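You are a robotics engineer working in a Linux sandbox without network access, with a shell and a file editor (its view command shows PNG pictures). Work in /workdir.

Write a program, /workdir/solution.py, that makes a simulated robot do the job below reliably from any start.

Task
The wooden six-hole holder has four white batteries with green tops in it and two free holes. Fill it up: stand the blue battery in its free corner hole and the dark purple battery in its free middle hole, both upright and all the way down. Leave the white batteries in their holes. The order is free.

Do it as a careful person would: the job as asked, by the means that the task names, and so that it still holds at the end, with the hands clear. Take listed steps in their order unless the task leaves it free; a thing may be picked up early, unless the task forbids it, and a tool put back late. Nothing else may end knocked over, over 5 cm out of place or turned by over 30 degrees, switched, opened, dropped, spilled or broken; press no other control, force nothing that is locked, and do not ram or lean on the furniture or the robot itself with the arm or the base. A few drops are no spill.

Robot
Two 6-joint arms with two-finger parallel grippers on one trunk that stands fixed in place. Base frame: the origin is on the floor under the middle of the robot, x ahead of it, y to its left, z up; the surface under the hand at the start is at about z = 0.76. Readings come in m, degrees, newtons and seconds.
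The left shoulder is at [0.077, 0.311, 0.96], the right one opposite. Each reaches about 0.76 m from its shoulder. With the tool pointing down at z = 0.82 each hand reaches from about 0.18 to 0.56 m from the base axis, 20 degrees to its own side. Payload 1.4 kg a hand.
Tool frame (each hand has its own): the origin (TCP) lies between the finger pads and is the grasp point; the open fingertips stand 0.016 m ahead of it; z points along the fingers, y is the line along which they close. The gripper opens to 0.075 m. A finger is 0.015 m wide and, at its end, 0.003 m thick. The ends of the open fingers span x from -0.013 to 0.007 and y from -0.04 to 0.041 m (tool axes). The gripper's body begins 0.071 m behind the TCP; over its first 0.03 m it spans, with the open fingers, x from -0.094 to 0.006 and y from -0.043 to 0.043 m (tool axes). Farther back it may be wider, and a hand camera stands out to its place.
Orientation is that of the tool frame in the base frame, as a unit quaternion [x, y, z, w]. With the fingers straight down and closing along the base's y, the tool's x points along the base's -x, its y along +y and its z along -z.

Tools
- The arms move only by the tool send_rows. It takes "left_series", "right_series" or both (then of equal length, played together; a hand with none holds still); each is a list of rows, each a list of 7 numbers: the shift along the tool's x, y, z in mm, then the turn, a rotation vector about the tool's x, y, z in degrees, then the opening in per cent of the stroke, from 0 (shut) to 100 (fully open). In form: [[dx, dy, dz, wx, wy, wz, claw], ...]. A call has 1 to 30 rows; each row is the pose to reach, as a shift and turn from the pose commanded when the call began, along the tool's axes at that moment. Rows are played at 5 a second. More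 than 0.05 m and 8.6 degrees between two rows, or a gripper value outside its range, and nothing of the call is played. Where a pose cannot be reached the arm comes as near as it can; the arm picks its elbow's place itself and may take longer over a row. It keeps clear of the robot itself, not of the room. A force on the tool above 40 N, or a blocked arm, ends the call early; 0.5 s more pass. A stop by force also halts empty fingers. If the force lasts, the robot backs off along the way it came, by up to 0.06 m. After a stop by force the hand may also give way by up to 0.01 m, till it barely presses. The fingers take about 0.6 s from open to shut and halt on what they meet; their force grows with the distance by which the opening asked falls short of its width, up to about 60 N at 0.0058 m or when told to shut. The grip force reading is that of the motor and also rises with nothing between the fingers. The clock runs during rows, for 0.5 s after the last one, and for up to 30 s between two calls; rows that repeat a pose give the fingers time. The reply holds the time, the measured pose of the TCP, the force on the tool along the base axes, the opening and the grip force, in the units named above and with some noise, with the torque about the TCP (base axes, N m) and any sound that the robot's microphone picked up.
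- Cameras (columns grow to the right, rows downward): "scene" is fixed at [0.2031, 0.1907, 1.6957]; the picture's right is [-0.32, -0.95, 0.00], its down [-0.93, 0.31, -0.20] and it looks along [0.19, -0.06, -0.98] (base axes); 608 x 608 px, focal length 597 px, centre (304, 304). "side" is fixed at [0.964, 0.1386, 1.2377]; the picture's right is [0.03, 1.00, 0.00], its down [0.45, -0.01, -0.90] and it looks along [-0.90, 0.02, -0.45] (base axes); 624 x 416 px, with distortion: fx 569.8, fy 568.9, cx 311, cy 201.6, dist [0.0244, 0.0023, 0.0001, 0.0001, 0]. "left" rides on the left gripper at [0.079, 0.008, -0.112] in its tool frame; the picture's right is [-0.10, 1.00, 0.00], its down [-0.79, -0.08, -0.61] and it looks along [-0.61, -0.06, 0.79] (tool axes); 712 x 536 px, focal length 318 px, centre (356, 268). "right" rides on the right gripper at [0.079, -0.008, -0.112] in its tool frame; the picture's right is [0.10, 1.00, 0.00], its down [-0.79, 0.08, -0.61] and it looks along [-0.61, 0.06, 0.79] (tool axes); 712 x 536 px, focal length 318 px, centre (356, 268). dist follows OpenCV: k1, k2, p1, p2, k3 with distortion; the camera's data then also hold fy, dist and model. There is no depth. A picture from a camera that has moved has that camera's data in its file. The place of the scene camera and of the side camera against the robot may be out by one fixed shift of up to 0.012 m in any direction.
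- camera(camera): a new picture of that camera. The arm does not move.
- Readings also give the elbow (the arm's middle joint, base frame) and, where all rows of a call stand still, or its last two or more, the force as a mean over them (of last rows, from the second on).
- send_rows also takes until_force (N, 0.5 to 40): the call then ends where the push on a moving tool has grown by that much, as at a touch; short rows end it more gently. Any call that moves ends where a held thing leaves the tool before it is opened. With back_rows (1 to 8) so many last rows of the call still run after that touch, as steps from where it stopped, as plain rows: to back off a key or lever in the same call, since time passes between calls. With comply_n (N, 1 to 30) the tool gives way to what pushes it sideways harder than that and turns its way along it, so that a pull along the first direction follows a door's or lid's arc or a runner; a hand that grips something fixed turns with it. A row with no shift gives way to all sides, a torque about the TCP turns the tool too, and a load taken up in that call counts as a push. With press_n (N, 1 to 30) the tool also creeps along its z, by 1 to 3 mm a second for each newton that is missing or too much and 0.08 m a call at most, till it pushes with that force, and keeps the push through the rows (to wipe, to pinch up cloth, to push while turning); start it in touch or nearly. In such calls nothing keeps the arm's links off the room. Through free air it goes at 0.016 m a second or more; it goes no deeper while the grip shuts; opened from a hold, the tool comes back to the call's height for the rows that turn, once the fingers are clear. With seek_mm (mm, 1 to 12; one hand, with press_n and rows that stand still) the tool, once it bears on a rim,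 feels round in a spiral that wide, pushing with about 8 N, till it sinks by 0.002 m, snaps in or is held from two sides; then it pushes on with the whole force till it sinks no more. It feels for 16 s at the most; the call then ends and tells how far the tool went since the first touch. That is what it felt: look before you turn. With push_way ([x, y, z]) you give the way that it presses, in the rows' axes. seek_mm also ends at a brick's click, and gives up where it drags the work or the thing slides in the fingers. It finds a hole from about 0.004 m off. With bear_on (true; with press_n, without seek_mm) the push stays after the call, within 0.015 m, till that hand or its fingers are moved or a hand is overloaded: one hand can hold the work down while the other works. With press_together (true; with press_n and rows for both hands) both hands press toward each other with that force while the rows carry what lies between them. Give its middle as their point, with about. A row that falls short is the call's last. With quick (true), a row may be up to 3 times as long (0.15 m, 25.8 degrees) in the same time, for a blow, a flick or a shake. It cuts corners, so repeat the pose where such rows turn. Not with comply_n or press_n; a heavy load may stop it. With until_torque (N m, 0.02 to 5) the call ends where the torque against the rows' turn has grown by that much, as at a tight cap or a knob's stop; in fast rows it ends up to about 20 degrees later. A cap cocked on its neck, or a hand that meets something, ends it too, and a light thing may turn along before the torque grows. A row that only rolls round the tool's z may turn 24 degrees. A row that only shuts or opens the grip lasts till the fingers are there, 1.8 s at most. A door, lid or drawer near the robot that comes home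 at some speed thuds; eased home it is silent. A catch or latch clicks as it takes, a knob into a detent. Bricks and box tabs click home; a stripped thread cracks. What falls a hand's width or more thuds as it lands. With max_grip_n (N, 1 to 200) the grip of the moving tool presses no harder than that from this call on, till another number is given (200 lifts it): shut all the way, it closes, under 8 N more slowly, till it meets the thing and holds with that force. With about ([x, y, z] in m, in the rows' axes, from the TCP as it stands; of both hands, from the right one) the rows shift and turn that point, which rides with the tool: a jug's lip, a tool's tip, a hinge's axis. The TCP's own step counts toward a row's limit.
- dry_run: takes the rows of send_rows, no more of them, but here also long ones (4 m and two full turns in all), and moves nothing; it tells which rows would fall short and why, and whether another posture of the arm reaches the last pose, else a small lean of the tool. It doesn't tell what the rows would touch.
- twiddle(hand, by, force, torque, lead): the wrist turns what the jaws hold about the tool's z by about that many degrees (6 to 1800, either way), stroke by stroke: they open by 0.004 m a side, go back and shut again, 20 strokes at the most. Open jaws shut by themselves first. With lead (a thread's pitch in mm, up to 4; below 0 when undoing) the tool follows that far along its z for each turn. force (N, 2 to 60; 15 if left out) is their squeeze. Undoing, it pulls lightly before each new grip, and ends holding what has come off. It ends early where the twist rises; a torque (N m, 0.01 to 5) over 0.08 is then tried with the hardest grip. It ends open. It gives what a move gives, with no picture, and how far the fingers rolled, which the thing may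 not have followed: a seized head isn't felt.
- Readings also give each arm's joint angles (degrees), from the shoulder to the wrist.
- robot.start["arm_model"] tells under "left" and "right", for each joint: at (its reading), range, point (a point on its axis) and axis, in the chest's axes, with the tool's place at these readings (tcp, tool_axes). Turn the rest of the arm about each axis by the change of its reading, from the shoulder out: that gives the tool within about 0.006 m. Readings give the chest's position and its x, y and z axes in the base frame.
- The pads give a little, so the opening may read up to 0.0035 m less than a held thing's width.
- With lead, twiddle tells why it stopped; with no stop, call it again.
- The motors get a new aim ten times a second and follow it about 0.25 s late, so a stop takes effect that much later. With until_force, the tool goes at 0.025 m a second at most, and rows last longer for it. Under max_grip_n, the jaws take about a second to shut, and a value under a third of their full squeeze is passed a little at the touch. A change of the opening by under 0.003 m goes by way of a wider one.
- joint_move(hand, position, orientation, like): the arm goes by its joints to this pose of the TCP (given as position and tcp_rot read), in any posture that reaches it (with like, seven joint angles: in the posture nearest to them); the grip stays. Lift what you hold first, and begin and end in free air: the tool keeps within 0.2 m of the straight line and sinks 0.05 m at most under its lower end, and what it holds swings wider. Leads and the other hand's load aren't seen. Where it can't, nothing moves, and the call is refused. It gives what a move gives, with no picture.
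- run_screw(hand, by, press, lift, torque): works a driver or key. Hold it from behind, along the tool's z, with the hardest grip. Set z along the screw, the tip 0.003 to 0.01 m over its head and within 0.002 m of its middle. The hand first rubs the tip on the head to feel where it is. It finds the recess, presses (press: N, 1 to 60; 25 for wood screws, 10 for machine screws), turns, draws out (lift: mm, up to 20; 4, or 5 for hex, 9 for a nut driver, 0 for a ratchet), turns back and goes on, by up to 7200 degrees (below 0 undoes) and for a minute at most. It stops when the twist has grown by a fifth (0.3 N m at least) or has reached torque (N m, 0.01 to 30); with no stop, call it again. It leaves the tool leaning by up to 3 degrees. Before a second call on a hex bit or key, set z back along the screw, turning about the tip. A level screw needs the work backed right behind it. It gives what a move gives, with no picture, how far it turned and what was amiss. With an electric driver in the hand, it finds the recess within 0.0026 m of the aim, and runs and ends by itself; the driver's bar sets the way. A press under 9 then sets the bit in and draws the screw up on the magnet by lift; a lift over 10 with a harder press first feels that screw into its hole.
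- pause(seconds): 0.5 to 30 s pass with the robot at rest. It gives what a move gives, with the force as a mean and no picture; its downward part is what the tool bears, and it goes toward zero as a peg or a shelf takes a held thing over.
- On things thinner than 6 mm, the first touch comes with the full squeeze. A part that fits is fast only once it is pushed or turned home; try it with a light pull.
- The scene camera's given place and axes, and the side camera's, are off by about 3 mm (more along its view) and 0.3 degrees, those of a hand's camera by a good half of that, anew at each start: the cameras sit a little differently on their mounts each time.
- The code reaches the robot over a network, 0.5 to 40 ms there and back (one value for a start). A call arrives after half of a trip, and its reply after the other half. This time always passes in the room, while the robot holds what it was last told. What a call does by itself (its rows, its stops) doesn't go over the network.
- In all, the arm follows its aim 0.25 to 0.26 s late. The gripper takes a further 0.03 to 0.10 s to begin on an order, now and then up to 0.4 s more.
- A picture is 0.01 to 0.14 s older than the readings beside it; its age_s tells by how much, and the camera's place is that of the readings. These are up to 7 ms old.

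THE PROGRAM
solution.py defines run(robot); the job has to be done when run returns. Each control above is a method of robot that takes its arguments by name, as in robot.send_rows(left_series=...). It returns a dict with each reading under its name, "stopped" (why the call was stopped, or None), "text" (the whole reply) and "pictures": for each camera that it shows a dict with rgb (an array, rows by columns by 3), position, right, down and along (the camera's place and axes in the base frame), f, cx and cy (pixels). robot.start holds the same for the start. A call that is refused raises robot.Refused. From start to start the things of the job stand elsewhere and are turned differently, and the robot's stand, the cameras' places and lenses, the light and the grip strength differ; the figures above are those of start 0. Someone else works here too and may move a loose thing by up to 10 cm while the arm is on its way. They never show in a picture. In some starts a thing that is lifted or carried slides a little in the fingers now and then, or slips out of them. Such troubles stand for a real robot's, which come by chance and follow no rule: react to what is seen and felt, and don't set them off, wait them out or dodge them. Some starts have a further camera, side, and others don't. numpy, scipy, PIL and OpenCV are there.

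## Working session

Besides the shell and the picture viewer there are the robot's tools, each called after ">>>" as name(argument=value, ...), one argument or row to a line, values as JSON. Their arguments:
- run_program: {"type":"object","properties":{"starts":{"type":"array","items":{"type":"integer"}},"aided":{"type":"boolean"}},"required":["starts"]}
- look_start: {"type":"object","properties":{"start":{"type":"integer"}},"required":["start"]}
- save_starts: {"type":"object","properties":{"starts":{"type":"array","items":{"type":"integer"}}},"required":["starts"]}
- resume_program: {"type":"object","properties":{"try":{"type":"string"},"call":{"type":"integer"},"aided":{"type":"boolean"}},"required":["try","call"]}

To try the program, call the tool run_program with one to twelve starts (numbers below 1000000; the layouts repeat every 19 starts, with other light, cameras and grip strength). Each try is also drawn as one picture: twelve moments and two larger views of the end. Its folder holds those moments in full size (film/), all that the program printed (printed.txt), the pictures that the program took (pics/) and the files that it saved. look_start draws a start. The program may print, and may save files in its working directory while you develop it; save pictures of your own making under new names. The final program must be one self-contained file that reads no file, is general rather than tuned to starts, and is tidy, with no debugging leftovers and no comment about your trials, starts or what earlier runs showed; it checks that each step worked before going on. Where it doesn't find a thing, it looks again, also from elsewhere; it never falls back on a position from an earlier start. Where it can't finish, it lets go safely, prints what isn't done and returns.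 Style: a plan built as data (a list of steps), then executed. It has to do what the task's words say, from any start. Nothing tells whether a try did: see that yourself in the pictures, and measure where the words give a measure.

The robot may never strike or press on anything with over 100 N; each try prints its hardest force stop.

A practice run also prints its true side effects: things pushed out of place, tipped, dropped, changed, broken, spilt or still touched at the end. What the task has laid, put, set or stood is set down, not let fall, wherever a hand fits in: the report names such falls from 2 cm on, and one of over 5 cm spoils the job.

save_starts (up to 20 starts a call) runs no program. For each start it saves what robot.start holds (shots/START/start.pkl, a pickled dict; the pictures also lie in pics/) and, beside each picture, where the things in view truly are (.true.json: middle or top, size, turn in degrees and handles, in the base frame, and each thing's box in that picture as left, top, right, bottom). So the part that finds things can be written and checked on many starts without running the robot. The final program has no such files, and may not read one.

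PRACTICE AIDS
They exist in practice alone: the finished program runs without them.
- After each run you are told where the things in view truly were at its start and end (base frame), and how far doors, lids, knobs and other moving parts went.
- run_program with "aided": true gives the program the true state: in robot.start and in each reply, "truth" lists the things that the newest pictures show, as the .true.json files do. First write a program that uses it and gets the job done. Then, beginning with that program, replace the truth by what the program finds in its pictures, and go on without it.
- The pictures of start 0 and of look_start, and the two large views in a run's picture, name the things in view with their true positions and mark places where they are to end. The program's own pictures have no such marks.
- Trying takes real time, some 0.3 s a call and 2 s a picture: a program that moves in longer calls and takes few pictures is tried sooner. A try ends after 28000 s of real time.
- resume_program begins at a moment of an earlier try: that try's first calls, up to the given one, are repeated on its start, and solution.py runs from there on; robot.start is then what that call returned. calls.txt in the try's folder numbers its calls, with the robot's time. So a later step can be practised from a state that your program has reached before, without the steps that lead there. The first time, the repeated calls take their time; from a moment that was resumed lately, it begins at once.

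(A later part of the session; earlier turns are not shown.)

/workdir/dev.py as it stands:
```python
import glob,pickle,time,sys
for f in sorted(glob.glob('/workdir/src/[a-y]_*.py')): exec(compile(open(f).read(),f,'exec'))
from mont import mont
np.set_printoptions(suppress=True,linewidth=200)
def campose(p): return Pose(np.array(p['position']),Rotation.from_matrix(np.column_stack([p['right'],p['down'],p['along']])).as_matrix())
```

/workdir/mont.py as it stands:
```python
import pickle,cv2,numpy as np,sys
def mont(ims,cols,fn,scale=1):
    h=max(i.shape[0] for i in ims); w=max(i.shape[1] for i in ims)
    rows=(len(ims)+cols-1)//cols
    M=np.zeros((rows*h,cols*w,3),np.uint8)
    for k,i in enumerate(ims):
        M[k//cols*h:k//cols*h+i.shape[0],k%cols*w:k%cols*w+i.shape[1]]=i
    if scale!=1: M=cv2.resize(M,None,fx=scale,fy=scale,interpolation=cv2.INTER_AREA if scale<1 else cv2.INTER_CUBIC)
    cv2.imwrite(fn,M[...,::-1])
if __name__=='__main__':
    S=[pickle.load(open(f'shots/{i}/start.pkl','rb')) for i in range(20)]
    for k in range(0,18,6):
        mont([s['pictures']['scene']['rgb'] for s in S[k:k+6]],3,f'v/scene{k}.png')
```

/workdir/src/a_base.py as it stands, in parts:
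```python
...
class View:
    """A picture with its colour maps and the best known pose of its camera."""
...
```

>>> run_program(
  starts=[1007,1008,1009,1010,1011,1012,1013,1014,1015,1016],
)

```text
start 1007: the program ran to its end; ended at 175 s after 110 calls; force stops 0; side effects: none; picture: runs/024_start1007/film.png
truly, at the start (base frame, m): zinc carbon battery middle [0.41, 0.125, 0.767], turned -180.0 degrees; wooden battery holder front left hole top [0.338, -0.035, 0.763], turned 90.0 degrees; alkaline battery middle [0.429, -0.056, 0.785], turned -150.0 degrees; wooden battery holder front middle hole top [0.338, -0.005, 0.763], turned 90.0 degrees; rechargeable battery middle [0.308, 0.025, 0.788], turned 90.0 degrees; rechargeable battery middle [0.338, 0.025, 0.788], turned 90.0 degrees; square wooden frame middle [0.326, 0.173, 0.761], turned 90.0 degrees; rechargeable battery middle [0.308, -0.005, 0.788], turned 90.0 degrees; wooden battery holder middle [0.323, -0.005, 0.775], turned 90.0 degrees; rechargeable battery middle [0.308, -0.035, 0.788], turned 90.0 degrees; fourth label left end middle [0.523, 0.156, 0.76], turned to -0.0 degrees (shut -150.0, open 150.0); third label right end middle [0.526, 0.083, 0.76], turned to -0.0 degrees (shut -150.0, open 150.0); paper label middle [0.523, 0.178, 0.76], turned 90.0 degrees; paper label middle [0.526, 0.06, 0.76], turned 90.0 degrees; first label right end middle [0.483, -0.154, 0.76], turned to -0.0 degrees (shut -150.0, open 150.0); paper label middle [0.483, -0.176, 0.76], turned 90.0 degrees
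truly, at the end (base frame, m): zinc carbon battery middle [0.337, -0.034, 0.788], turned -18.0 degrees; wooden battery holder front left hole top [0.338, -0.035, 0.763], turned 90.0 degrees; alkaline battery middle [0.337, -0.005, 0.788], turned -165.0 degrees; wooden battery holder front middle hole top [0.338, -0.005, 0.763], turned 90.0 degrees; square wooden frame middle [0.326, 0.173, 0.761], turned 90.0 degrees; rechargeable battery middle [0.308, 0.026, 0.788], turned 90.0 degrees; rechargeable battery middle [0.308, -0.035, 0.788], turned 90.0 degrees; rechargeable battery middle [0.338, 0.026, 0.788], turned 90.0 degrees; rechargeable battery middle [0.308, -0.005, 0.788], turned 90.0 degrees; wooden battery holder middle [0.323, -0.005, 0.775], turned 90.0 degrees; first label right end middle [0.483, -0.154, 0.76], turned to -0.0 degrees (shut -150.0, open 150.0); paper label middle [0.483, -0.176, 0.76], turned 90.0 degrees; first label left end middle [0.483, -0.198, 0.76], turned to -0.0 degrees (shut -150.0, open 150.0); fourth label left end middle [0.523, 0.156, 0.76], turned to -0.0 degrees (shut -150.0, open 150.0); paper label middle [0.523, 0.178, 0.76], turned 90.0 degrees; fourth label right end middle [0.523, 0.201, 0.76], turned to -0.0 degrees (shut -150.0, open 150.0)
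truly, parts that move: fourth label left end turns from -150 (shut) to 150 (open) degrees: -0 at the start, -0 to -0 on the way, -0 at the end; third label right end turns from -150 (shut) to 150 (open) degrees: -0 at the start, -0 to -0 on the way, -0 at the end; first label right end turns from -150 (shut) to 150 (open) degrees: -0 at the start, -0 to -0 on the way, -0 at the end; first label left end turns from -150 (shut) to 150 (open) degrees: -0 at the start, -0 to -0 on the way, -0 at the end; motor rig first spring contact slides from 0 (shut) to 4 (open) mm: -0 at the start, -0 to -0 on the way, -0 at the end; fourth label right end turns from -150 (shut) to 150 (open) degrees: -0 at the start, -0 to -0 on the way, -0 at the end; third label left end turns from -150 (shut) to 150 (open) degrees: -0 at the start, -0 to -0 on the way, -0 at the end; second label right end turns from -150 (shut) to 150 (open) degrees: -0 at the start, -0 to -0 on the way, -0 at the end
Done: the purple battery is down in the middle hole.
Done: the blue battery is down in the corner hole.

start 1008: the program ran to its end; ended at 178 s after 110 calls; force stops 0; side effects: none; picture: runs/024_start1008/film.png
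truly, at the start (base frame, m): zinc carbon battery middle [0.41, 0.075, 0.767], turned -180.0 degrees; wooden battery holder front left hole top [0.338, -0.085, 0.763], turned 90.0 degrees; alkaline battery middle [0.404, -0.121, 0.785], turned -148.0 degrees; wooden battery holder front middle hole top [0.338, -0.055, 0.763], turned 90.0 degrees; propeller middle [0.342, 0.44, 0.826], turned to -0.0 degrees (shut 0.0, open 360.0); rechargeable battery middle [0.308, -0.085, 0.788], turned 90.0 degrees; rechargeable battery middle [0.308, -0.055, 0.788], turned 90.0 degrees; motor switch middle [0.395, 0.433, 0.795], turned to -0.0 degrees (shut 0.0, open 34.0); motor rig second spring contact middle [0.344, 0.372, 0.775], slid to -0.0 (shut 0.0, open 0.004); motor test rig middle [0.36, 0.4, 0.801], turned 90.0 degrees; rechargeable battery middle [0.308, -0.025, 0.788], turned 90.0 degrees; wooden battery holder middle [0.323, -0.055, 0.775], turned 90.0 degrees; rechargeable battery middle [0.338, -0.025, 0.788], turned 90.0 degrees; motor rig first spring contact middle [0.396, 0.342, 0.775], slid to -0.0 (shut 0.0, open 0.004); wooden panel middle [0.23, 0.59, 0.763], turned 93.0 degrees; first label right end middle [0.483, -0.204, 0.76], turned to -0.0 degrees (shut -150.0, open 150.0)
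truly, at the end (base frame, m): zinc carbon battery middle [0.336, -0.084, 0.788], turned -2.0 degrees; wooden battery holder front left hole top [0.336, -0.085, 0.763], turned 89.0 degrees; alkaline battery middle [0.337, -0.054, 0.788], turned -163.0 degrees; wooden battery holder front middle hole top [0.337, -0.055, 0.763], turned 89.0 degrees; rechargeable battery middle [0.306, -0.084, 0.788], turned 89.0 degrees; rechargeable battery middle [0.307, -0.054, 0.788], turned 89.0 degrees; rechargeable battery middle [0.307, -0.024, 0.788], turned 89.0 degrees; wooden battery holder middle [0.322, -0.054, 0.775], turned 89.0 degrees; rechargeable battery middle [0.337, -0.025, 0.788], turned 89.0 degrees; square wooden frame middle [0.326, 0.123, 0.761], turned 90.0 degrees; motor rig second spring contact middle [0.344, 0.372, 0.775], slid to -0.0 (shut 0.0, open 0.004); propeller middle [0.342, 0.44, 0.826], turned to -0.0 degrees (shut 0.0, open 360.0); first label right end middle [0.483, -0.204, 0.76], turned to -0.0 degrees (shut -150.0, open 150.0); motor test rig middle [0.36, 0.4, 0.801], turned 90.0 degrees; paper label middle [0.483, -0.226, 0.76], turned 90.0 degrees; first label left end middle [0.483, -0.248, 0.76], turned to -0.0 degrees (shut -150.0, open 150.0)
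truly, parts that move: propeller turns from 0 (shut) to 360 (open) degrees: -0 at the start, -0 to -0 on the way, -0 at the end; motor switch turns from 0 (shut) to 34 (open) degrees: -0 at the start, -0 to -0 on the way, -0 at the end; motor rig second spring contact slides from 0 (shut) to 4 (open) mm: -0 at the start, -0 to -0 on the way, -0 at the end; motor rig first spring contact slides from 0 (shut) to 4 (open) mm: -0 at the start, -0 to -0 on the way, -0 at the end; first label right end turns from -150 (shut) to 150 (open) degrees: -0 at the start, -0 to -0 on the way, -0 at the end; first label left end turns from -150 (shut) to 150 (open) degrees: -0 at the start, -0 to -0 on the way, -0 at the end; second label left end turns from -150 (shut) to 150 (open) degrees: -0 at the start, -0 to -0 on the way, -0 at the end; fourth label left end turns from -150 (shut) to 150 (open) degrees: -0 at the start, -0 to -0 on the way, -0 at the end
Done: the purple battery is down in the middle hole.
Done: the blue battery is down in the corner hole.

start 1009: the program ran to its end; ended at 228 s after 127 calls; force stops 0; side effects: none; picture: runs/024_start1009/film.png
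truly, at the start (base frame, m): zinc carbon battery middle [0.41, 0.075, 0.767], turned -180.0 degrees; wooden battery holder front left hole top [0.338, -0.085, 0.763], turned 90.0 degrees; alkaline battery middle [0.406, -0.063, 0.785], turned -121.0 degrees; wooden battery holder front middle hole top [0.338, -0.055, 0.763], turned 90.0 degrees; propeller middle [0.342, 0.44, 0.826], turned to -0.0 degrees (shut 0.0, open 360.0); motor switch middle [0.395, 0.433, 0.795], turned to -0.0 degrees (shut 0.0, open 34.0); rechargeable battery middle [0.308, -0.085, 0.788], turned 90.0 degrees; motor test rig middle [0.36, 0.4, 0.801], turned 90.0 degrees; motor rig second spring contact middle [0.344, 0.372, 0.775], slid to -0.0 (shut 0.0, open 0.004); rechargeable battery middle [0.308, -0.055, 0.788], turned 90.0 degrees; rechargeable battery middle [0.308, -0.025, 0.788], turned 90.0 degrees; wooden battery holder middle [0.323, -0.055, 0.775], turned 90.0 degrees; rechargeable battery middle [0.338, -0.025, 0.788], turned 90.0 degrees; wooden panel middle [0.23, 0.59, 0.763], turned 93.0 degrees; motor rig first spring contact middle [0.396, 0.342, 0.775], slid to -0.0 (shut 0.0, open 0.004); first label right end middle [0.483, -0.204, 0.76], turned to -0.0 degrees (shut -150.0, open 150.0)
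truly, at the end (base frame, m): zinc carbon battery middle [0.337, -0.085, 0.788], turned -16.0 degrees; wooden battery holder front left hole top [0.337, -0.086, 0.763], turned 89.0 degrees; alkaline battery middle [0.336, -0.056, 0.788], turned -105.0 degrees; wooden battery holder front middle hole top [0.337, -0.056, 0.763], turned 89.0 degrees; rechargeable battery middle [0.307, -0.086, 0.788], turned 89.0 degrees; square wooden frame middle [0.326, 0.123, 0.761], turned 90.0 degrees; rechargeable battery middle [0.307, -0.056, 0.788], turned 89.0 degrees; rechargeable battery middle [0.307, -0.026, 0.788], turned 89.0 degrees; wooden battery holder middle [0.322, -0.056, 0.775], turned 89.0 degrees; rechargeable battery middle [0.337, -0.026, 0.788], turned 89.0 degrees; motor rig second spring contact middle [0.344, 0.372, 0.775], slid to -0.0 (shut 0.0, open 0.004); first label right end middle [0.483, -0.204, 0.76], turned to -0.0 degrees (shut -150.0, open 150.0); paper label middle [0.483, -0.226, 0.76], turned 90.0 degrees; first label left end middle [0.483, -0.248, 0.76], turned to -0.0 degrees (shut -150.0, open 150.0); paper label middle [0.523, 0.128, 0.76], turned 90.0 degrees; fourth label right end middle [0.523, 0.151, 0.76], turned to -0.0 degrees (shut -150.0, open 150.0)
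truly, parts that move: propeller turns from 0 (shut) to 360 (open) degrees: -0 at the start, -0 to -0 on the way, -0 at the end; motor switch turns from 0 (shut) to 34 (open) degrees: -0 at the start, -0 to -0 on the way, -0 at the end; motor rig second spring contact slides from 0 (shut) to 4 (open) mm: -0 at the start, -0 to -0 on the way, -0 at the end; motor rig first spring contact slides from 0 (shut) to 4 (open) mm: -0 at the start, -0 to -0 on the way, -0 at the end; first label right end turns from -150 (shut) to 150 (open) degrees: -0 at the start, -0 to -0 on the way, -0 at the end; first label left end turns from -150 (shut) to 150 (open) degrees: -0 at the start, -0 to -0 on the way, -0 at the end; second label left end turns from -150 (shut) to 150 (open) degrees: -0 at the start, -0 to -0 on the way, -0 at the end; fourth label left end turns from -150 (shut) to 150 (open) degrees: -0 at the start, -0 to -0 on the way, -0 at the end
Setback: the blue battery is not where it was.
Done: the purple battery is down in the middle hole.
Done: the blue battery is down in the corner hole.

start 1010: the program ran to its end; ended at 172 s after 102 calls; force stops 0; side effects: none; picture: runs/024_start1010/film.png
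truly, at the start (base frame, m): zinc carbon battery middle [0.41, 0.075, 0.767], turned -180.0 degrees; wooden battery holder front left hole top [0.338, -0.085, 0.763], turned 90.0 degrees; alkaline battery middle [0.428, -0.154, 0.785], turned 150.0 degrees; wooden battery holder front middle hole top [0.338, -0.055, 0.763], turned 90.0 degrees; propeller middle [0.342, 0.44, 0.826], turned to -0.0 degrees (shut 0.0, open 360.0); motor switch middle [0.395, 0.433, 0.795], turned to -0.0 degrees (shut 0.0, open 34.0); motor rig second spring contact middle [0.344, 0.372, 0.775], slid to -0.0 (shut 0.0, open 0.004); motor test rig middle [0.36, 0.4, 0.801], turned 90.0 degrees; rechargeable battery middle [0.308, -0.085, 0.788], turned 90.0 degrees; rechargeable battery middle [0.308, -0.055, 0.788], turned 90.0 degrees; rechargeable battery middle [0.308, -0.025, 0.788], turned 90.0 degrees; wooden battery holder middle [0.323, -0.055, 0.775], turned 90.0 degrees; wooden panel middle [0.23, 0.59, 0.763], turned 93.0 degrees; rechargeable battery middle [0.338, -0.025, 0.788], turned 90.0 degrees; first label right end middle [0.483, -0.204, 0.76], turned to -0.0 degrees (shut -150.0, open 150.0); small wooden box middle [0.43, 0.64, 0.776], turned 90.0 degrees
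truly, at the end (base frame, m): zinc carbon battery middle [0.335, -0.084, 0.788], turned 5.0 degrees; wooden battery holder front left hole top [0.335, -0.084, 0.763], turned 89.0 degrees; alkaline battery middle [0.335, -0.054, 0.788], turned -148.0 degrees; wooden battery holder front middle hole top [0.335, -0.054, 0.763], turned 89.0 degrees; rechargeable battery middle [0.305, -0.083, 0.788], turned 89.0 degrees; rechargeable battery middle [0.305, -0.053, 0.788], turned 89.0 degrees; square wooden frame middle [0.326, 0.123, 0.761], turned 90.0 degrees; rechargeable battery middle [0.305, -0.023, 0.788], turned 89.0 degrees; wooden battery holder middle [0.32, -0.054, 0.775], turned 89.0 degrees; rechargeable battery middle [0.336, -0.024, 0.788], turned 89.0 degrees; motor rig second spring contact middle [0.344, 0.372, 0.775], slid to -0.0 (shut 0.0, open 0.004); first label right end middle [0.483, -0.204, 0.76], turned to -0.0 degrees (shut -150.0, open 150.0); paper label middle [0.483, -0.226, 0.76], turned 90.0 degrees; first label left end middle [0.483, -0.248, 0.76], turned to -0.0 degrees (shut -150.0, open 150.0); propeller middle [0.342, 0.44, 0.826], turned to -0.0 degrees (shut 0.0, open 360.0); motor test rig middle [0.36, 0.4, 0.801], turned 90.0 degrees
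truly, parts that move: propeller turns from 0 (shut) to 360 (open) degrees: -0 at the start, -0 to -0 on the way, -0 at the end; motor switch turns from 0 (shut) to 34 (open) degrees: -0 at the start, -0 to -0 on the way, -0 at the end; motor rig second spring contact slides from 0 (shut) to 4 (open) mm: -0 at the start, -0 to -0 on the way, -0 at the end; first label right end turns from -150 (shut) to 150 (open) degrees: -0 at the start, -0 to -0 on the way, -0 at the end; first label left end turns from -150 (shut) to 150 (open) degrees: -0 at the start, -0 to -0 on the way, -0 at the end; fourth label left end turns from -150 (shut) to 150 (open) degrees: -0 at the start, -0 to -0 on the way, -0 at the end; second label left end turns from -150 (shut) to 150 (open) degrees: -0 at the start, -0 to -0 on the way, -0 at the end; second label right end turns from -150 (shut) to 150 (open) degrees: -0 at the start, -0 to -0 on the way, -0 at the end
Done: the purple battery is down in the middle hole.
Done: the blue battery is down in the corner hole.

start 1011: the program ran to its end; ended at 200 s after 115 calls; force stops 0; side effects: none; picture: runs/024_start1011/film.png
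truly, at the start (base frame, m): zinc carbon battery middle [0.41, 0.075, 0.767], turned -180.0 degrees; wooden battery holder front left hole top [0.338, -0.085, 0.763], turned 90.0 degrees; alkaline battery middle [0.439, -0.009, 0.785], turned 77.0 degrees; wooden battery holder front middle hole top [0.338, -0.055, 0.763], turned 90.0 degrees; propeller middle [0.342, 0.44, 0.826], turned to -0.0 degrees (shut 0.0, open 360.0); rechargeable battery middle [0.308, -0.085, 0.788], turned 90.0 degrees; rechargeable battery middle [0.308, -0.055, 0.788], turned 90.0 degrees; rechargeable battery middle [0.308, -0.025, 0.788], turned 90.0 degrees; rechargeable battery middle [0.338, -0.025, 0.788], turned 90.0 degrees; motor switch middle [0.395, 0.433, 0.795], turned to -0.0 degrees (shut 0.0, open 34.0); wooden battery holder middle [0.323, -0.055, 0.775], turned 90.0 degrees; motor test rig middle [0.36, 0.4, 0.801], turned 90.0 degrees; motor rig second spring contact middle [0.344, 0.372, 0.775], slid to -0.0 (shut 0.0, open 0.004); motor rig first spring contact middle [0.396, 0.342, 0.775], slid to -0.0 (shut 0.0, open 0.004); wooden panel middle [0.23, 0.59, 0.763], turned 93.0 degrees; first label right end middle [0.483, -0.204, 0.76], turned to -0.0 degrees (shut -150.0, open 150.0)
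truly, at the end (base frame, m): zinc carbon battery middle [0.335, -0.082, 0.788], turned -17.0 degrees; wooden battery holder front left hole top [0.335, -0.082, 0.763], turned 90.0 degrees; alkaline battery middle [0.335, -0.052, 0.788], turned 75.0 degrees; wooden battery holder front middle hole top [0.335, -0.052, 0.763], turned 90.0 degrees; rechargeable battery middle [0.305, -0.082, 0.788], turned 90.0 degrees; rechargeable battery middle [0.305, -0.052, 0.788], turned 90.0 degrees; square wooden frame middle [0.326, 0.123, 0.761], turned 90.0 degrees; rechargeable battery middle [0.305, -0.022, 0.788], turned 90.0 degrees; wooden battery holder middle [0.32, -0.052, 0.775], turned 90.0 degrees; rechargeable battery middle [0.335, -0.022, 0.788], turned 90.0 degrees; motor rig second spring contact middle [0.344, 0.372, 0.775], slid to -0.0 (shut 0.0, open 0.004); first label right end middle [0.483, -0.204, 0.76], turned to -0.0 degrees (shut -150.0, open 150.0); paper label middle [0.483, -0.226, 0.76], turned 90.0 degrees; first label left end middle [0.483, -0.248, 0.76], turned to -0.0 degrees (shut -150.0, open 150.0); propeller middle [0.342, 0.44, 0.826], turned to -0.0 degrees (shut 0.0, open 360.0); motor test rig middle [0.36, 0.4, 0.801], turned 90.0 degrees
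truly, parts that move: propeller turns from 0 (shut) to 360 (open) degrees: -0 at the start, -0 to -0 on the way, -0 at the end; motor switch turns from 0 (shut) to 34 (open) degrees: -0 at the start, -0 to -0 on the way, -0 at the end; motor rig second spring contact slides from 0 (shut) to 4 (open) mm: -0 at the start, -0 to -0 on the way, -0 at the end; motor rig first spring contact slides from 0 (shut) to 4 (open) mm: -0 at the start, -0 to -0 on the way, -0 at the end; first label right end turns from -150 (shut) to 150 (open) degrees: -0 at the start, -0 to -0 on the way, -0 at the end; first label left end turns from -150 (shut) to 150 (open) degrees: -0 at the start, -0 to -0 on the way, -0 at the end; second label left end turns from -150 (shut) to 150 (open) degrees: -0 at the start, -0 to -0 on the way, -0 at the end; second label right end turns from -150 (shut) to 150 (open) degrees: -0 at the start, -0 to -0 on the way, -0 at the end
Done: the purple battery is down in the middle hole.
Done: the blue battery is down in the corner hole.

start 1012: the program ran to its end; ended at 178 s after 107 calls; force stops 0; side effects: none; picture: runs/024_start1012/film.png
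truly, at the start (base frame, m): zinc carbon battery middle [0.41, 0.125, 0.767], turned -180.0 degrees; wooden battery holder front left hole top [0.338, -0.035, 0.763], turned 90.0 degrees; alkaline battery middle [0.403, -0.076, 0.785], turned -16.0 degrees; wooden battery holder front middle hole top [0.338, -0.005, 0.763], turned 90.0 degrees; rechargeable battery middle [0.308, -0.035, 0.788], turned 90.0 degrees; square wooden frame middle [0.326, 0.173, 0.761], turned 90.0 degrees; rechargeable battery middle [0.308, -0.005, 0.788], turned 90.0 degrees; rechargeable battery middle [0.308, 0.025, 0.788], turned 90.0 degrees; rechargeable battery middle [0.338, 0.025, 0.788], turned 90.0 degrees; wooden battery holder middle [0.323, -0.005, 0.775], turned 90.0 degrees; first label right end middle [0.483, -0.154, 0.76], turned to -0.0 degrees (shut -150.0, open 150.0); paper label middle [0.483, -0.176, 0.76], turned 90.0 degrees; first label left end middle [0.483, -0.198, 0.76], turned to -0.0 degrees (shut -150.0, open 150.0); fourth label left end middle [0.523, 0.156, 0.76], turned to -0.0 degrees (shut -150.0, open 150.0); paper label middle [0.523, 0.178, 0.76], turned 90.0 degrees; second label left end middle [0.526, -0.082, 0.76], turned to -0.0 degrees (shut -150.0, open 150.0)
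truly, at the end (base frame, m): zinc carbon battery middle [0.334, -0.036, 0.788], turned -22.0 degrees; wooden battery holder front left hole top [0.335, -0.037, 0.763], turned 89.0 degrees; alkaline battery middle [0.336, -0.006, 0.788], turned -136.0 degrees; wooden battery holder front middle hole top [0.335, -0.007, 0.763], turned 89.0 degrees; rechargeable battery middle [0.305, -0.036, 0.788], turned 89.0 degrees; square wooden frame middle [0.326, 0.173, 0.761], turned 90.0 degrees; rechargeable battery middle [0.306, 0.024, 0.788], turned 89.0 degrees; rechargeable battery middle [0.306, -0.006, 0.788], turned 89.0 degrees; rechargeable battery middle [0.336, 0.023, 0.788], turned 89.0 degrees; wooden battery holder middle [0.32, -0.007, 0.775], turned 89.0 degrees; first label right end middle [0.483, -0.154, 0.76], turned to -0.0 degrees (shut -150.0, open 150.0); paper label middle [0.483, -0.176, 0.76], turned 90.0 degrees; first label left end middle [0.483, -0.198, 0.76], turned to -0.0 degrees (shut -150.0, open 150.0); fourth label left end middle [0.523, 0.156, 0.76], turned to -0.0 degrees (shut -150.0, open 150.0); paper label middle [0.523, 0.178, 0.76], turned 90.0 degrees; fourth label right end middle [0.523, 0.201, 0.76], turned to -0.0 degrees (shut -150.0, open 150.0)
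truly, parts that move: first label right end turns from -150 (shut) to 150 (open) degrees: -0 at the start, -0 to -0 on the way, -0 at the end; first label left end turns from -150 (shut) to 150 (open) degrees: -0 at the start, -0 to -0 on the way, -0 at the end; fourth label left end turns from -150 (shut) to 150 (open) degrees: -0 at the start, -0 to -0 on the way, -0 at the end; second label left end turns from -150 (shut) to 150 (open) degrees: -0 at the start, -0 to -0 on the way, -0 at the end; fourth label right end turns from -150 (shut) to 150 (open) degrees: -0 at the start, -0 to -0 on the way, -0 at the end; motor rig first spring contact slides from 0 (shut) to 4 (open) mm: -0 at the start, -0 to -0 on the way, -0 at the end; third label right end turns from -150 (shut) to 150 (open) degrees: -0 at the start, -0 to -0 on the way, -0 at the end; second label right end turns from -150 (shut) to 150 (open) degrees: -0 at the start, -0 to -0 on the way, -0 at the end
Done: the purple battery is down in the middle hole.
Done: the blue battery is down in the corner hole.

start 1013: the program ran to its end; ended at 189 s after 117 calls; force stops 0; side effects: none; picture: runs/024_start1013/film.png
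truly, at the start (base frame, m): zinc carbon battery middle [0.41, 0.075, 0.767], turned -180.0 degrees; wooden battery holder front left hole top [0.338, -0.085, 0.763], turned 90.0 degrees; alkaline battery middle [0.32, -0.144, 0.785], turned -24.0 degrees; wooden battery holder front middle hole top [0.338, -0.055, 0.763], turned 90.0 degrees; square wooden frame middle [0.326, 0.123, 0.761], turned 90.0 degrees; rechargeable battery middle [0.308, -0.025, 0.788], turned 90.0 degrees; rechargeable battery middle [0.338, -0.025, 0.788], turned 90.0 degrees; rechargeable battery middle [0.308, -0.055, 0.788], turned 90.0 degrees; rechargeable battery middle [0.308, -0.085, 0.788], turned 90.0 degrees; wooden battery holder middle [0.323, -0.055, 0.775], turned 90.0 degrees; fourth label left end middle [0.523, 0.106, 0.76], turned to -0.0 degrees (shut -150.0, open 150.0); paper label middle [0.523, 0.128, 0.76], turned 90.0 degrees; fourth label right end middle [0.523, 0.151, 0.76], turned to -0.0 degrees (shut -150.0, open 150.0); third label right end middle [0.526, 0.033, 0.76], turned to -0.0 degrees (shut -150.0, open 150.0); paper label middle [0.526, 0.011, 0.76], turned 90.0 degrees; motor rig first spring contact middle [0.396, 0.342, 0.775], slid to -0.0 (shut 0.0, open 0.004)
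truly, at the end (base frame, m): zinc carbon battery middle [0.339, -0.085, 0.788], turned -5.0 degrees; wooden battery holder front left hole top [0.338, -0.085, 0.763], turned 90.0 degrees; alkaline battery middle [0.339, -0.055, 0.788], turned -38.0 degrees; wooden battery holder front middle hole top [0.339, -0.055, 0.763], turned 90.0 degrees; rechargeable battery middle [0.308, -0.085, 0.788], turned 90.0 degrees; rechargeable battery middle [0.309, -0.055, 0.788], turned 90.0 degrees; square wooden frame middle [0.326, 0.123, 0.761], turned 90.0 degrees; rechargeable battery middle [0.309, -0.025, 0.788], turned 90.0 degrees; wooden battery holder middle [0.324, -0.055, 0.775], turned 90.0 degrees; rechargeable battery middle [0.339, -0.025, 0.788], turned 90.0 degrees; first label right end middle [0.483, -0.203, 0.76], turned to -0.0 degrees (shut -150.0, open 150.0); paper label middle [0.483, -0.226, 0.76], turned 90.0 degrees; first label left end middle [0.483, -0.248, 0.76], turned to -0.0 degrees (shut -150.0, open 150.0); second label left end middle [0.526, -0.132, 0.76], turned to -0.0 degrees (shut -150.0, open 150.0); fourth label right end middle [0.523, 0.151, 0.76], turned to -0.0 degrees (shut -150.0, open 150.0); paper label middle [0.523, 0.128, 0.76], turned 90.0 degrees
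truly, parts that move: fourth label left end turns from -150 (shut) to 150 (open) degrees: -0 at the start, -0 to -0 on the way, -0 at the end; fourth label right end turns from -150 (shut) to 150 (open) degrees: -0 at the start, -0 to -0 on the way, -0 at the end; third label right end turns from -150 (shut) to 150 (open) degrees: -0 at the start, -0 to -0 on the way, -0 at the end; motor rig first spring contact slides from 0 (shut) to 4 (open) mm: -0 at the start, -0 to -0 on the way, -0 at the end; motor rig second spring contact slides from 0 (shut) to 4 (open) mm: -0 at the start, -0 to -0 on the way, -0 at the end; first label right end turns from -150 (shut) to 150 (open) degrees: -0 at the start, -0 to -0 on the way, -0 at the end; first label left end turns from -150 (shut) to 150 (open) degrees: -0 at the start, -0 to -0 on the way, -0 at the end; second label left end turns from -150 (shut) to 150 (open) degrees: -0 at the start, -0 to -0 on the way, -0 at the end
Done: the purple battery is down in the middle hole.
Done: the blue battery is down in the corner hole.

start 1014: the program ran to its end; ended at 190 s after 110 calls; force stops 0; side effects: none; picture: runs/024_start1014/film.png
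truly, at the start (base frame, m): zinc carbon battery middle [0.46, 0.075, 0.767], turned -180.0 degrees; wooden battery holder front left hole top [0.388, -0.085, 0.763], turned 90.0 degrees; alkaline battery middle [0.47, -0.118, 0.785], turned 10.0 degrees; wooden battery holder front middle hole top [0.388, -0.055, 0.763], turned 90.0 degrees; propeller middle [0.392, 0.44, 0.826], turned to -0.0 degrees (shut 0.0, open 360.0); rechargeable battery middle [0.358, -0.085, 0.788], turned 90.0 degrees; rechargeable battery middle [0.358, -0.055, 0.788], turned 90.0 degrees; wooden battery holder middle [0.373, -0.055, 0.775], turned 90.0 degrees; motor rig second spring contact middle [0.394, 0.372, 0.775], slid to -0.0 (shut 0.0, open 0.004); motor test rig middle [0.41, 0.4, 0.801], turned 90.0 degrees; motor switch middle [0.445, 0.433, 0.795], turned to -0.0 degrees (shut 0.0, open 34.0); rechargeable battery middle [0.358, -0.025, 0.788], turned 90.0 degrees; rechargeable battery middle [0.388, -0.025, 0.788], turned 90.0 degrees; wooden panel middle [0.28, 0.59, 0.763], turned 93.0 degrees; first label right end middle [0.533, -0.204, 0.76], turned to -0.0 degrees (shut -150.0, open 150.0); paper label middle [0.533, -0.226, 0.76], turned 90.0 degrees
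truly, at the end (base frame, m): zinc carbon battery middle [0.386, -0.083, 0.788], turned 36.0 degrees; wooden battery holder front left hole top [0.386, -0.083, 0.763], turned 89.0 degrees; alkaline battery middle [0.387, -0.053, 0.788], turned -6.0 degrees; wooden battery holder front middle hole top [0.386, -0.053, 0.763], turned 89.0 degrees; rechargeable battery middle [0.356, -0.083, 0.788], turned 89.0 degrees; rechargeable battery middle [0.356, -0.053, 0.788], turned 89.0 degrees; rechargeable battery middle [0.356, -0.022, 0.788], turned 89.0 degrees; square wooden frame middle [0.376, 0.123, 0.761], turned 90.0 degrees; wooden battery holder middle [0.371, -0.053, 0.775], turned 89.0 degrees; rechargeable battery middle [0.386, -0.023, 0.788], turned 89.0 degrees; motor rig second spring contact middle [0.394, 0.372, 0.775], slid to -0.0 (shut 0.0, open 0.004); first label right end middle [0.533, -0.204, 0.76], turned to -0.0 degrees (shut -150.0, open 150.0); propeller middle [0.392, 0.44, 0.826], turned to -0.0 degrees (shut 0.0, open 360.0); motor test rig middle [0.41, 0.4, 0.801], turned 90.0 degrees; paper label middle [0.533, -0.226, 0.76], turned 90.0 degrees; first label left end middle [0.533, -0.248, 0.76], turned to -0.0 degrees (shut -150.0, open 150.0)
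truly, parts that move: propeller turns from 0 (shut) to 360 (open) degrees: -0 at the start, -0 to -0 on the way, -0 at the end; motor rig second spring contact slides from 0 (shut) to 4 (open) mm: -0 at the start, -0 to -0 on the way, -0 at the end; motor switch turns from 0 (shut) to 34 (open) degrees: -0 at the start, -0 to -0 on the way, -0 at the end; first label right end turns from -150 (shut) to 150 (open) degrees: -0 at the start, -0 to -0 on the way, -0 at the end; motor rig first spring contact slides from 0 (shut) to 4 (open) mm: -0 at the start, -0 to -0 on the way, -0 at the end; first label left end turns from -150 (shut) to 150 (open) degrees: -0 at the start, -0 to -0 on the way, -0 at the end; fourth label left end turns from -150 (shut) to 150 (open) degrees: -0 at the start, -0 to -0 on the way, -0 at the end; third label right end turns from -150 (shut) to 150 (open) degrees: -0 at the start, -0 to -0 on the way, -0 at the end
Done: the purple battery is down in the middle hole.
Done: the blue battery is down in the corner hole.

start 1015: the program ran to its end; ended at 216 s after 122 calls; force stops 0; side effects: none; picture: runs/024_start1015/film.png
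truly, at the start (base frame, m): zinc carbon battery middle [0.41, 0.125, 0.767], turned -180.0 degrees; wooden battery holder front left hole top [0.338, -0.035, 0.763], turned 90.0 degrees; alkaline battery middle [0.378, 0.082, 0.785], turned -163.0 degrees; wooden battery holder front middle hole top [0.338, -0.005, 0.763], turned 90.0 degrees; rechargeable battery middle [0.308, -0.035, 0.788], turned 90.0 degrees; rechargeable battery middle [0.308, -0.005, 0.788], turned 90.0 degrees; square wooden frame middle [0.326, 0.173, 0.761], turned 90.0 degrees; wooden battery holder middle [0.323, -0.005, 0.775], turned 90.0 degrees; rechargeable battery middle [0.308, 0.025, 0.788], turned 90.0 degrees; rechargeable battery middle [0.338, 0.025, 0.788], turned 90.0 degrees; motor rig first spring contact middle [0.396, 0.392, 0.775], slid to -0.0 (shut 0.0, open 0.004); first label right end middle [0.483, -0.154, 0.76], turned to -0.0 degrees (shut -150.0, open 150.0); paper label middle [0.483, -0.176, 0.76], turned 90.0 degrees; motor rig second spring contact middle [0.344, 0.422, 0.775], slid to -0.0 (shut 0.0, open 0.004); first label left end middle [0.483, -0.198, 0.76], turned to -0.0 degrees (shut -150.0, open 150.0); torch head middle [0.56, 0.3, 0.821], turned 90.0 degrees
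truly, at the end (base frame, m): zinc carbon battery middle [0.335, -0.032, 0.788], turned 61.0 degrees; wooden battery holder front left hole top [0.336, -0.032, 0.763], turned 90.0 degrees; alkaline battery middle [0.335, -0.002, 0.788], turned -179.0 degrees; wooden battery holder front middle hole top [0.336, -0.002, 0.763], turned 90.0 degrees; rechargeable battery middle [0.306, -0.032, 0.788], turned 90.0 degrees; square wooden frame middle [0.326, 0.173, 0.761], turned 90.0 degrees; rechargeable battery middle [0.305, -0.002, 0.788], turned 90.0 degrees; rechargeable battery middle [0.305, 0.028, 0.788], turned 90.0 degrees; wooden battery holder middle [0.321, -0.002, 0.775], turned 90.0 degrees; rechargeable battery middle [0.336, 0.028, 0.788], turned 90.0 degrees; first label right end middle [0.483, -0.154, 0.76], turned to -0.0 degrees (shut -150.0, open 150.0); paper label middle [0.483, -0.176, 0.76], turned 90.0 degrees; first label left end middle [0.483, -0.198, 0.76], turned to -0.0 degrees (shut -150.0, open 150.0); motor rig second spring contact middle [0.344, 0.422, 0.775], slid to -0.0 (shut 0.0, open 0.004); second label left end middle [0.526, -0.082, 0.76], turned to -0.0 degrees (shut -150.0, open 150.0); paper label middle [0.526, -0.06, 0.76], turned 90.0 degrees
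truly, parts that move: motor rig first spring contact slides from 0 (shut) to 4 (open) mm: -0 at the start, -0 to -0 on the way, -0 at the end; first label right end turns from -150 (shut) to 150 (open) degrees: -0 at the start, -0 to -0 on the way, -0 at the end; motor rig second spring contact slides from 0 (shut) to 4 (open) mm: -0 at the start, -0 to -0 on the way, -0 at the end; first label left end turns from -150 (shut) to 150 (open) degrees: -0 at the start, -0 to -0 on the way, -0 at the end; fourth label left end turns from -150 (shut) to 150 (open) degrees: -0 at the start, -0 to -0 on the way, -0 at the end; third label right end turns from -150 (shut) to 150 (open) degrees: -0 at the start, -0 to -0 on the way, -0 at the end; fourth label right end turns from -150 (shut) to 150 (open) degrees: -0 at the start, -0 to -0 on the way, -0 at the end; third label left end turns from -150 (shut) to 150 (open) degrees: -0 at the start, -0 to -0 on the way, -0 at the end
Setback: the blue battery is not where it was.
Done: the purple battery is down in the middle hole.
Done: the blue battery is down in the corner hole.

start 1016: the program ran to its end; ended at 190 s after 109 calls; force stops 0; side effects: none; picture: runs/024_start1016/film.png
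truly, at the start (base frame, m): zinc carbon battery middle [0.46, 0.075, 0.767], turned -180.0 degrees; wooden battery holder front left hole top [0.388, -0.085, 0.763], turned 90.0 degrees; alkaline battery middle [0.473, -0.107, 0.785], turned -45.0 degrees; wooden battery holder front middle hole top [0.388, -0.055, 0.763], turned 90.0 degrees; propeller middle [0.392, 0.44, 0.826], turned to -0.0 degrees (shut 0.0, open 360.0); rechargeable battery middle [0.358, -0.085, 0.788], turned 90.0 degrees; motor rig second spring contact middle [0.394, 0.372, 0.775], slid to -0.0 (shut 0.0, open 0.004); rechargeable battery middle [0.358, -0.055, 0.788], turned 90.0 degrees; motor test rig middle [0.41, 0.4, 0.801], turned 90.0 degrees; motor switch middle [0.445, 0.433, 0.795], turned to -0.0 degrees (shut 0.0, open 34.0); rechargeable battery middle [0.358, -0.025, 0.788], turned 90.0 degrees; wooden battery holder middle [0.373, -0.055, 0.775], turned 90.0 degrees; wooden panel middle [0.28, 0.59, 0.763], turned 93.0 degrees; rechargeable battery middle [0.388, -0.025, 0.788], turned 90.0 degrees; motor rig first spring contact middle [0.446, 0.342, 0.775], slid to -0.0 (shut 0.0, open 0.004); first label right end middle [0.533, -0.204, 0.76], turned to -0.0 degrees (shut -150.0, open 150.0)
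truly, at the end (base frame, m): zinc carbon battery middle [0.383, -0.09, 0.788], turned 57.0 degrees; wooden battery holder front left hole top [0.383, -0.089, 0.763], turned 87.0 degrees; alkaline battery middle [0.384, -0.06, 0.788], turned -60.0 degrees; wooden battery holder front middle hole top [0.385, -0.059, 0.763], turned 87.0 degrees; rechargeable battery middle [0.353, -0.088, 0.788], turned 87.0 degrees; rechargeable battery middle [0.355, -0.058, 0.788], turned 87.0 degrees; square wooden frame middle [0.376, 0.123, 0.761], turned 90.0 degrees; rechargeable battery middle [0.356, -0.028, 0.788], turned 87.0 degrees; wooden battery holder middle [0.37, -0.059, 0.775], turned 87.0 degrees; rechargeable battery middle [0.386, -0.029, 0.788], turned 88.0 degrees; motor rig second spring contact middle [0.394, 0.372, 0.775], slid to -0.0 (shut 0.0, open 0.004); propeller middle [0.392, 0.44, 0.826], turned to -0.0 degrees (shut 0.0, open 360.0); motor test rig middle [0.41, 0.4, 0.801], turned 90.0 degrees; first label right end middle [0.533, -0.204, 0.76], turned to -0.0 degrees (shut -150.0, open 150.0); paper label middle [0.533, -0.226, 0.76], turned 90.0 degrees; first label left end middle [0.533, -0.248, 0.76], turned to -0.0 degrees (shut -150.0, open 150.0)
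truly, parts that move: propeller turns from 0 (shut) to 360 (open) degrees: -0 at the start, -0 to -0 on the way, -0 at the end; motor rig second spring contact slides from 0 (shut) to 4 (open) mm: -0 at the start, -0 to -0 on the way, -0 at the end; motor switch turns from 0 (shut) to 34 (open) degrees: -0 at the start, -0 to -0 on the way, -0 at the end; motor rig first spring contact slides from 0 (shut) to 4 (open) mm: -0 at the start, -0 to -0 on the way, -0 at the end; first label right end turns from -150 (shut) to 150 (open) degrees: -0 at the start, -0 to -0 on the way, -0 at the end; first label left end turns from -150 (shut) to 150 (open) degrees: -0 at the start, -0 to -0 on the way, -0 at the end; fourth label left end turns from -150 (shut) to 150 (open) degrees: -0 at the start, -0 to -0 on the way, -0 at the end; third label right end turns from -150 (shut) to 150 (open) degrees: -0 at the start, -0 to -0 on the way, -0 at the end
Done: the purple battery is down in the middle hole.
Done: the blue battery is down in the corner hole.
```

```bash
cd /workdir && cat > fin.py <<'E'
"""crops of the last pictures of runs"""
from dev import *
ims=[]
for d in sorted(glob.glob(f'runs/{sys.argv[1]}_*')):
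    F=sorted(glob.glob(d+'/pics/*right.png'),key=lambda f:int(f.split('/')[-1].split('_')[0]))
    rgb=cv2.imread(F[-1])[...,::-1].copy()
    v=View(dict(rgb=rgb,f=318,cx=356,cy=268),None)
    g=cv2.GaussianBlur(np.float32(v.maps['green']>.5)*(np.arange(rgb.shape[0])<rgb.shape[0]*.5)[:,None],(0,0),20); c=cv2.minMaxLoc(g)[3]; z=3.4*712/rgb.shape[1]
    im=cv2.warpAffine((255*(rgb/255.)**.7).astype(np.uint8),np.array([[z,0,170-z*c[0]],[0,z,170-z*c[1]]]),(300,300),flags=cv2.INTER_CUBIC)[::-1,::-1].copy()
    cv2.putText(im,d.split('start')[1],(5,20),0,.7,(255,255,255),2); ims.append(im)
mont(ims,5,'v/m.png')
E
python fin.py 024
```

```text
(no output)
```

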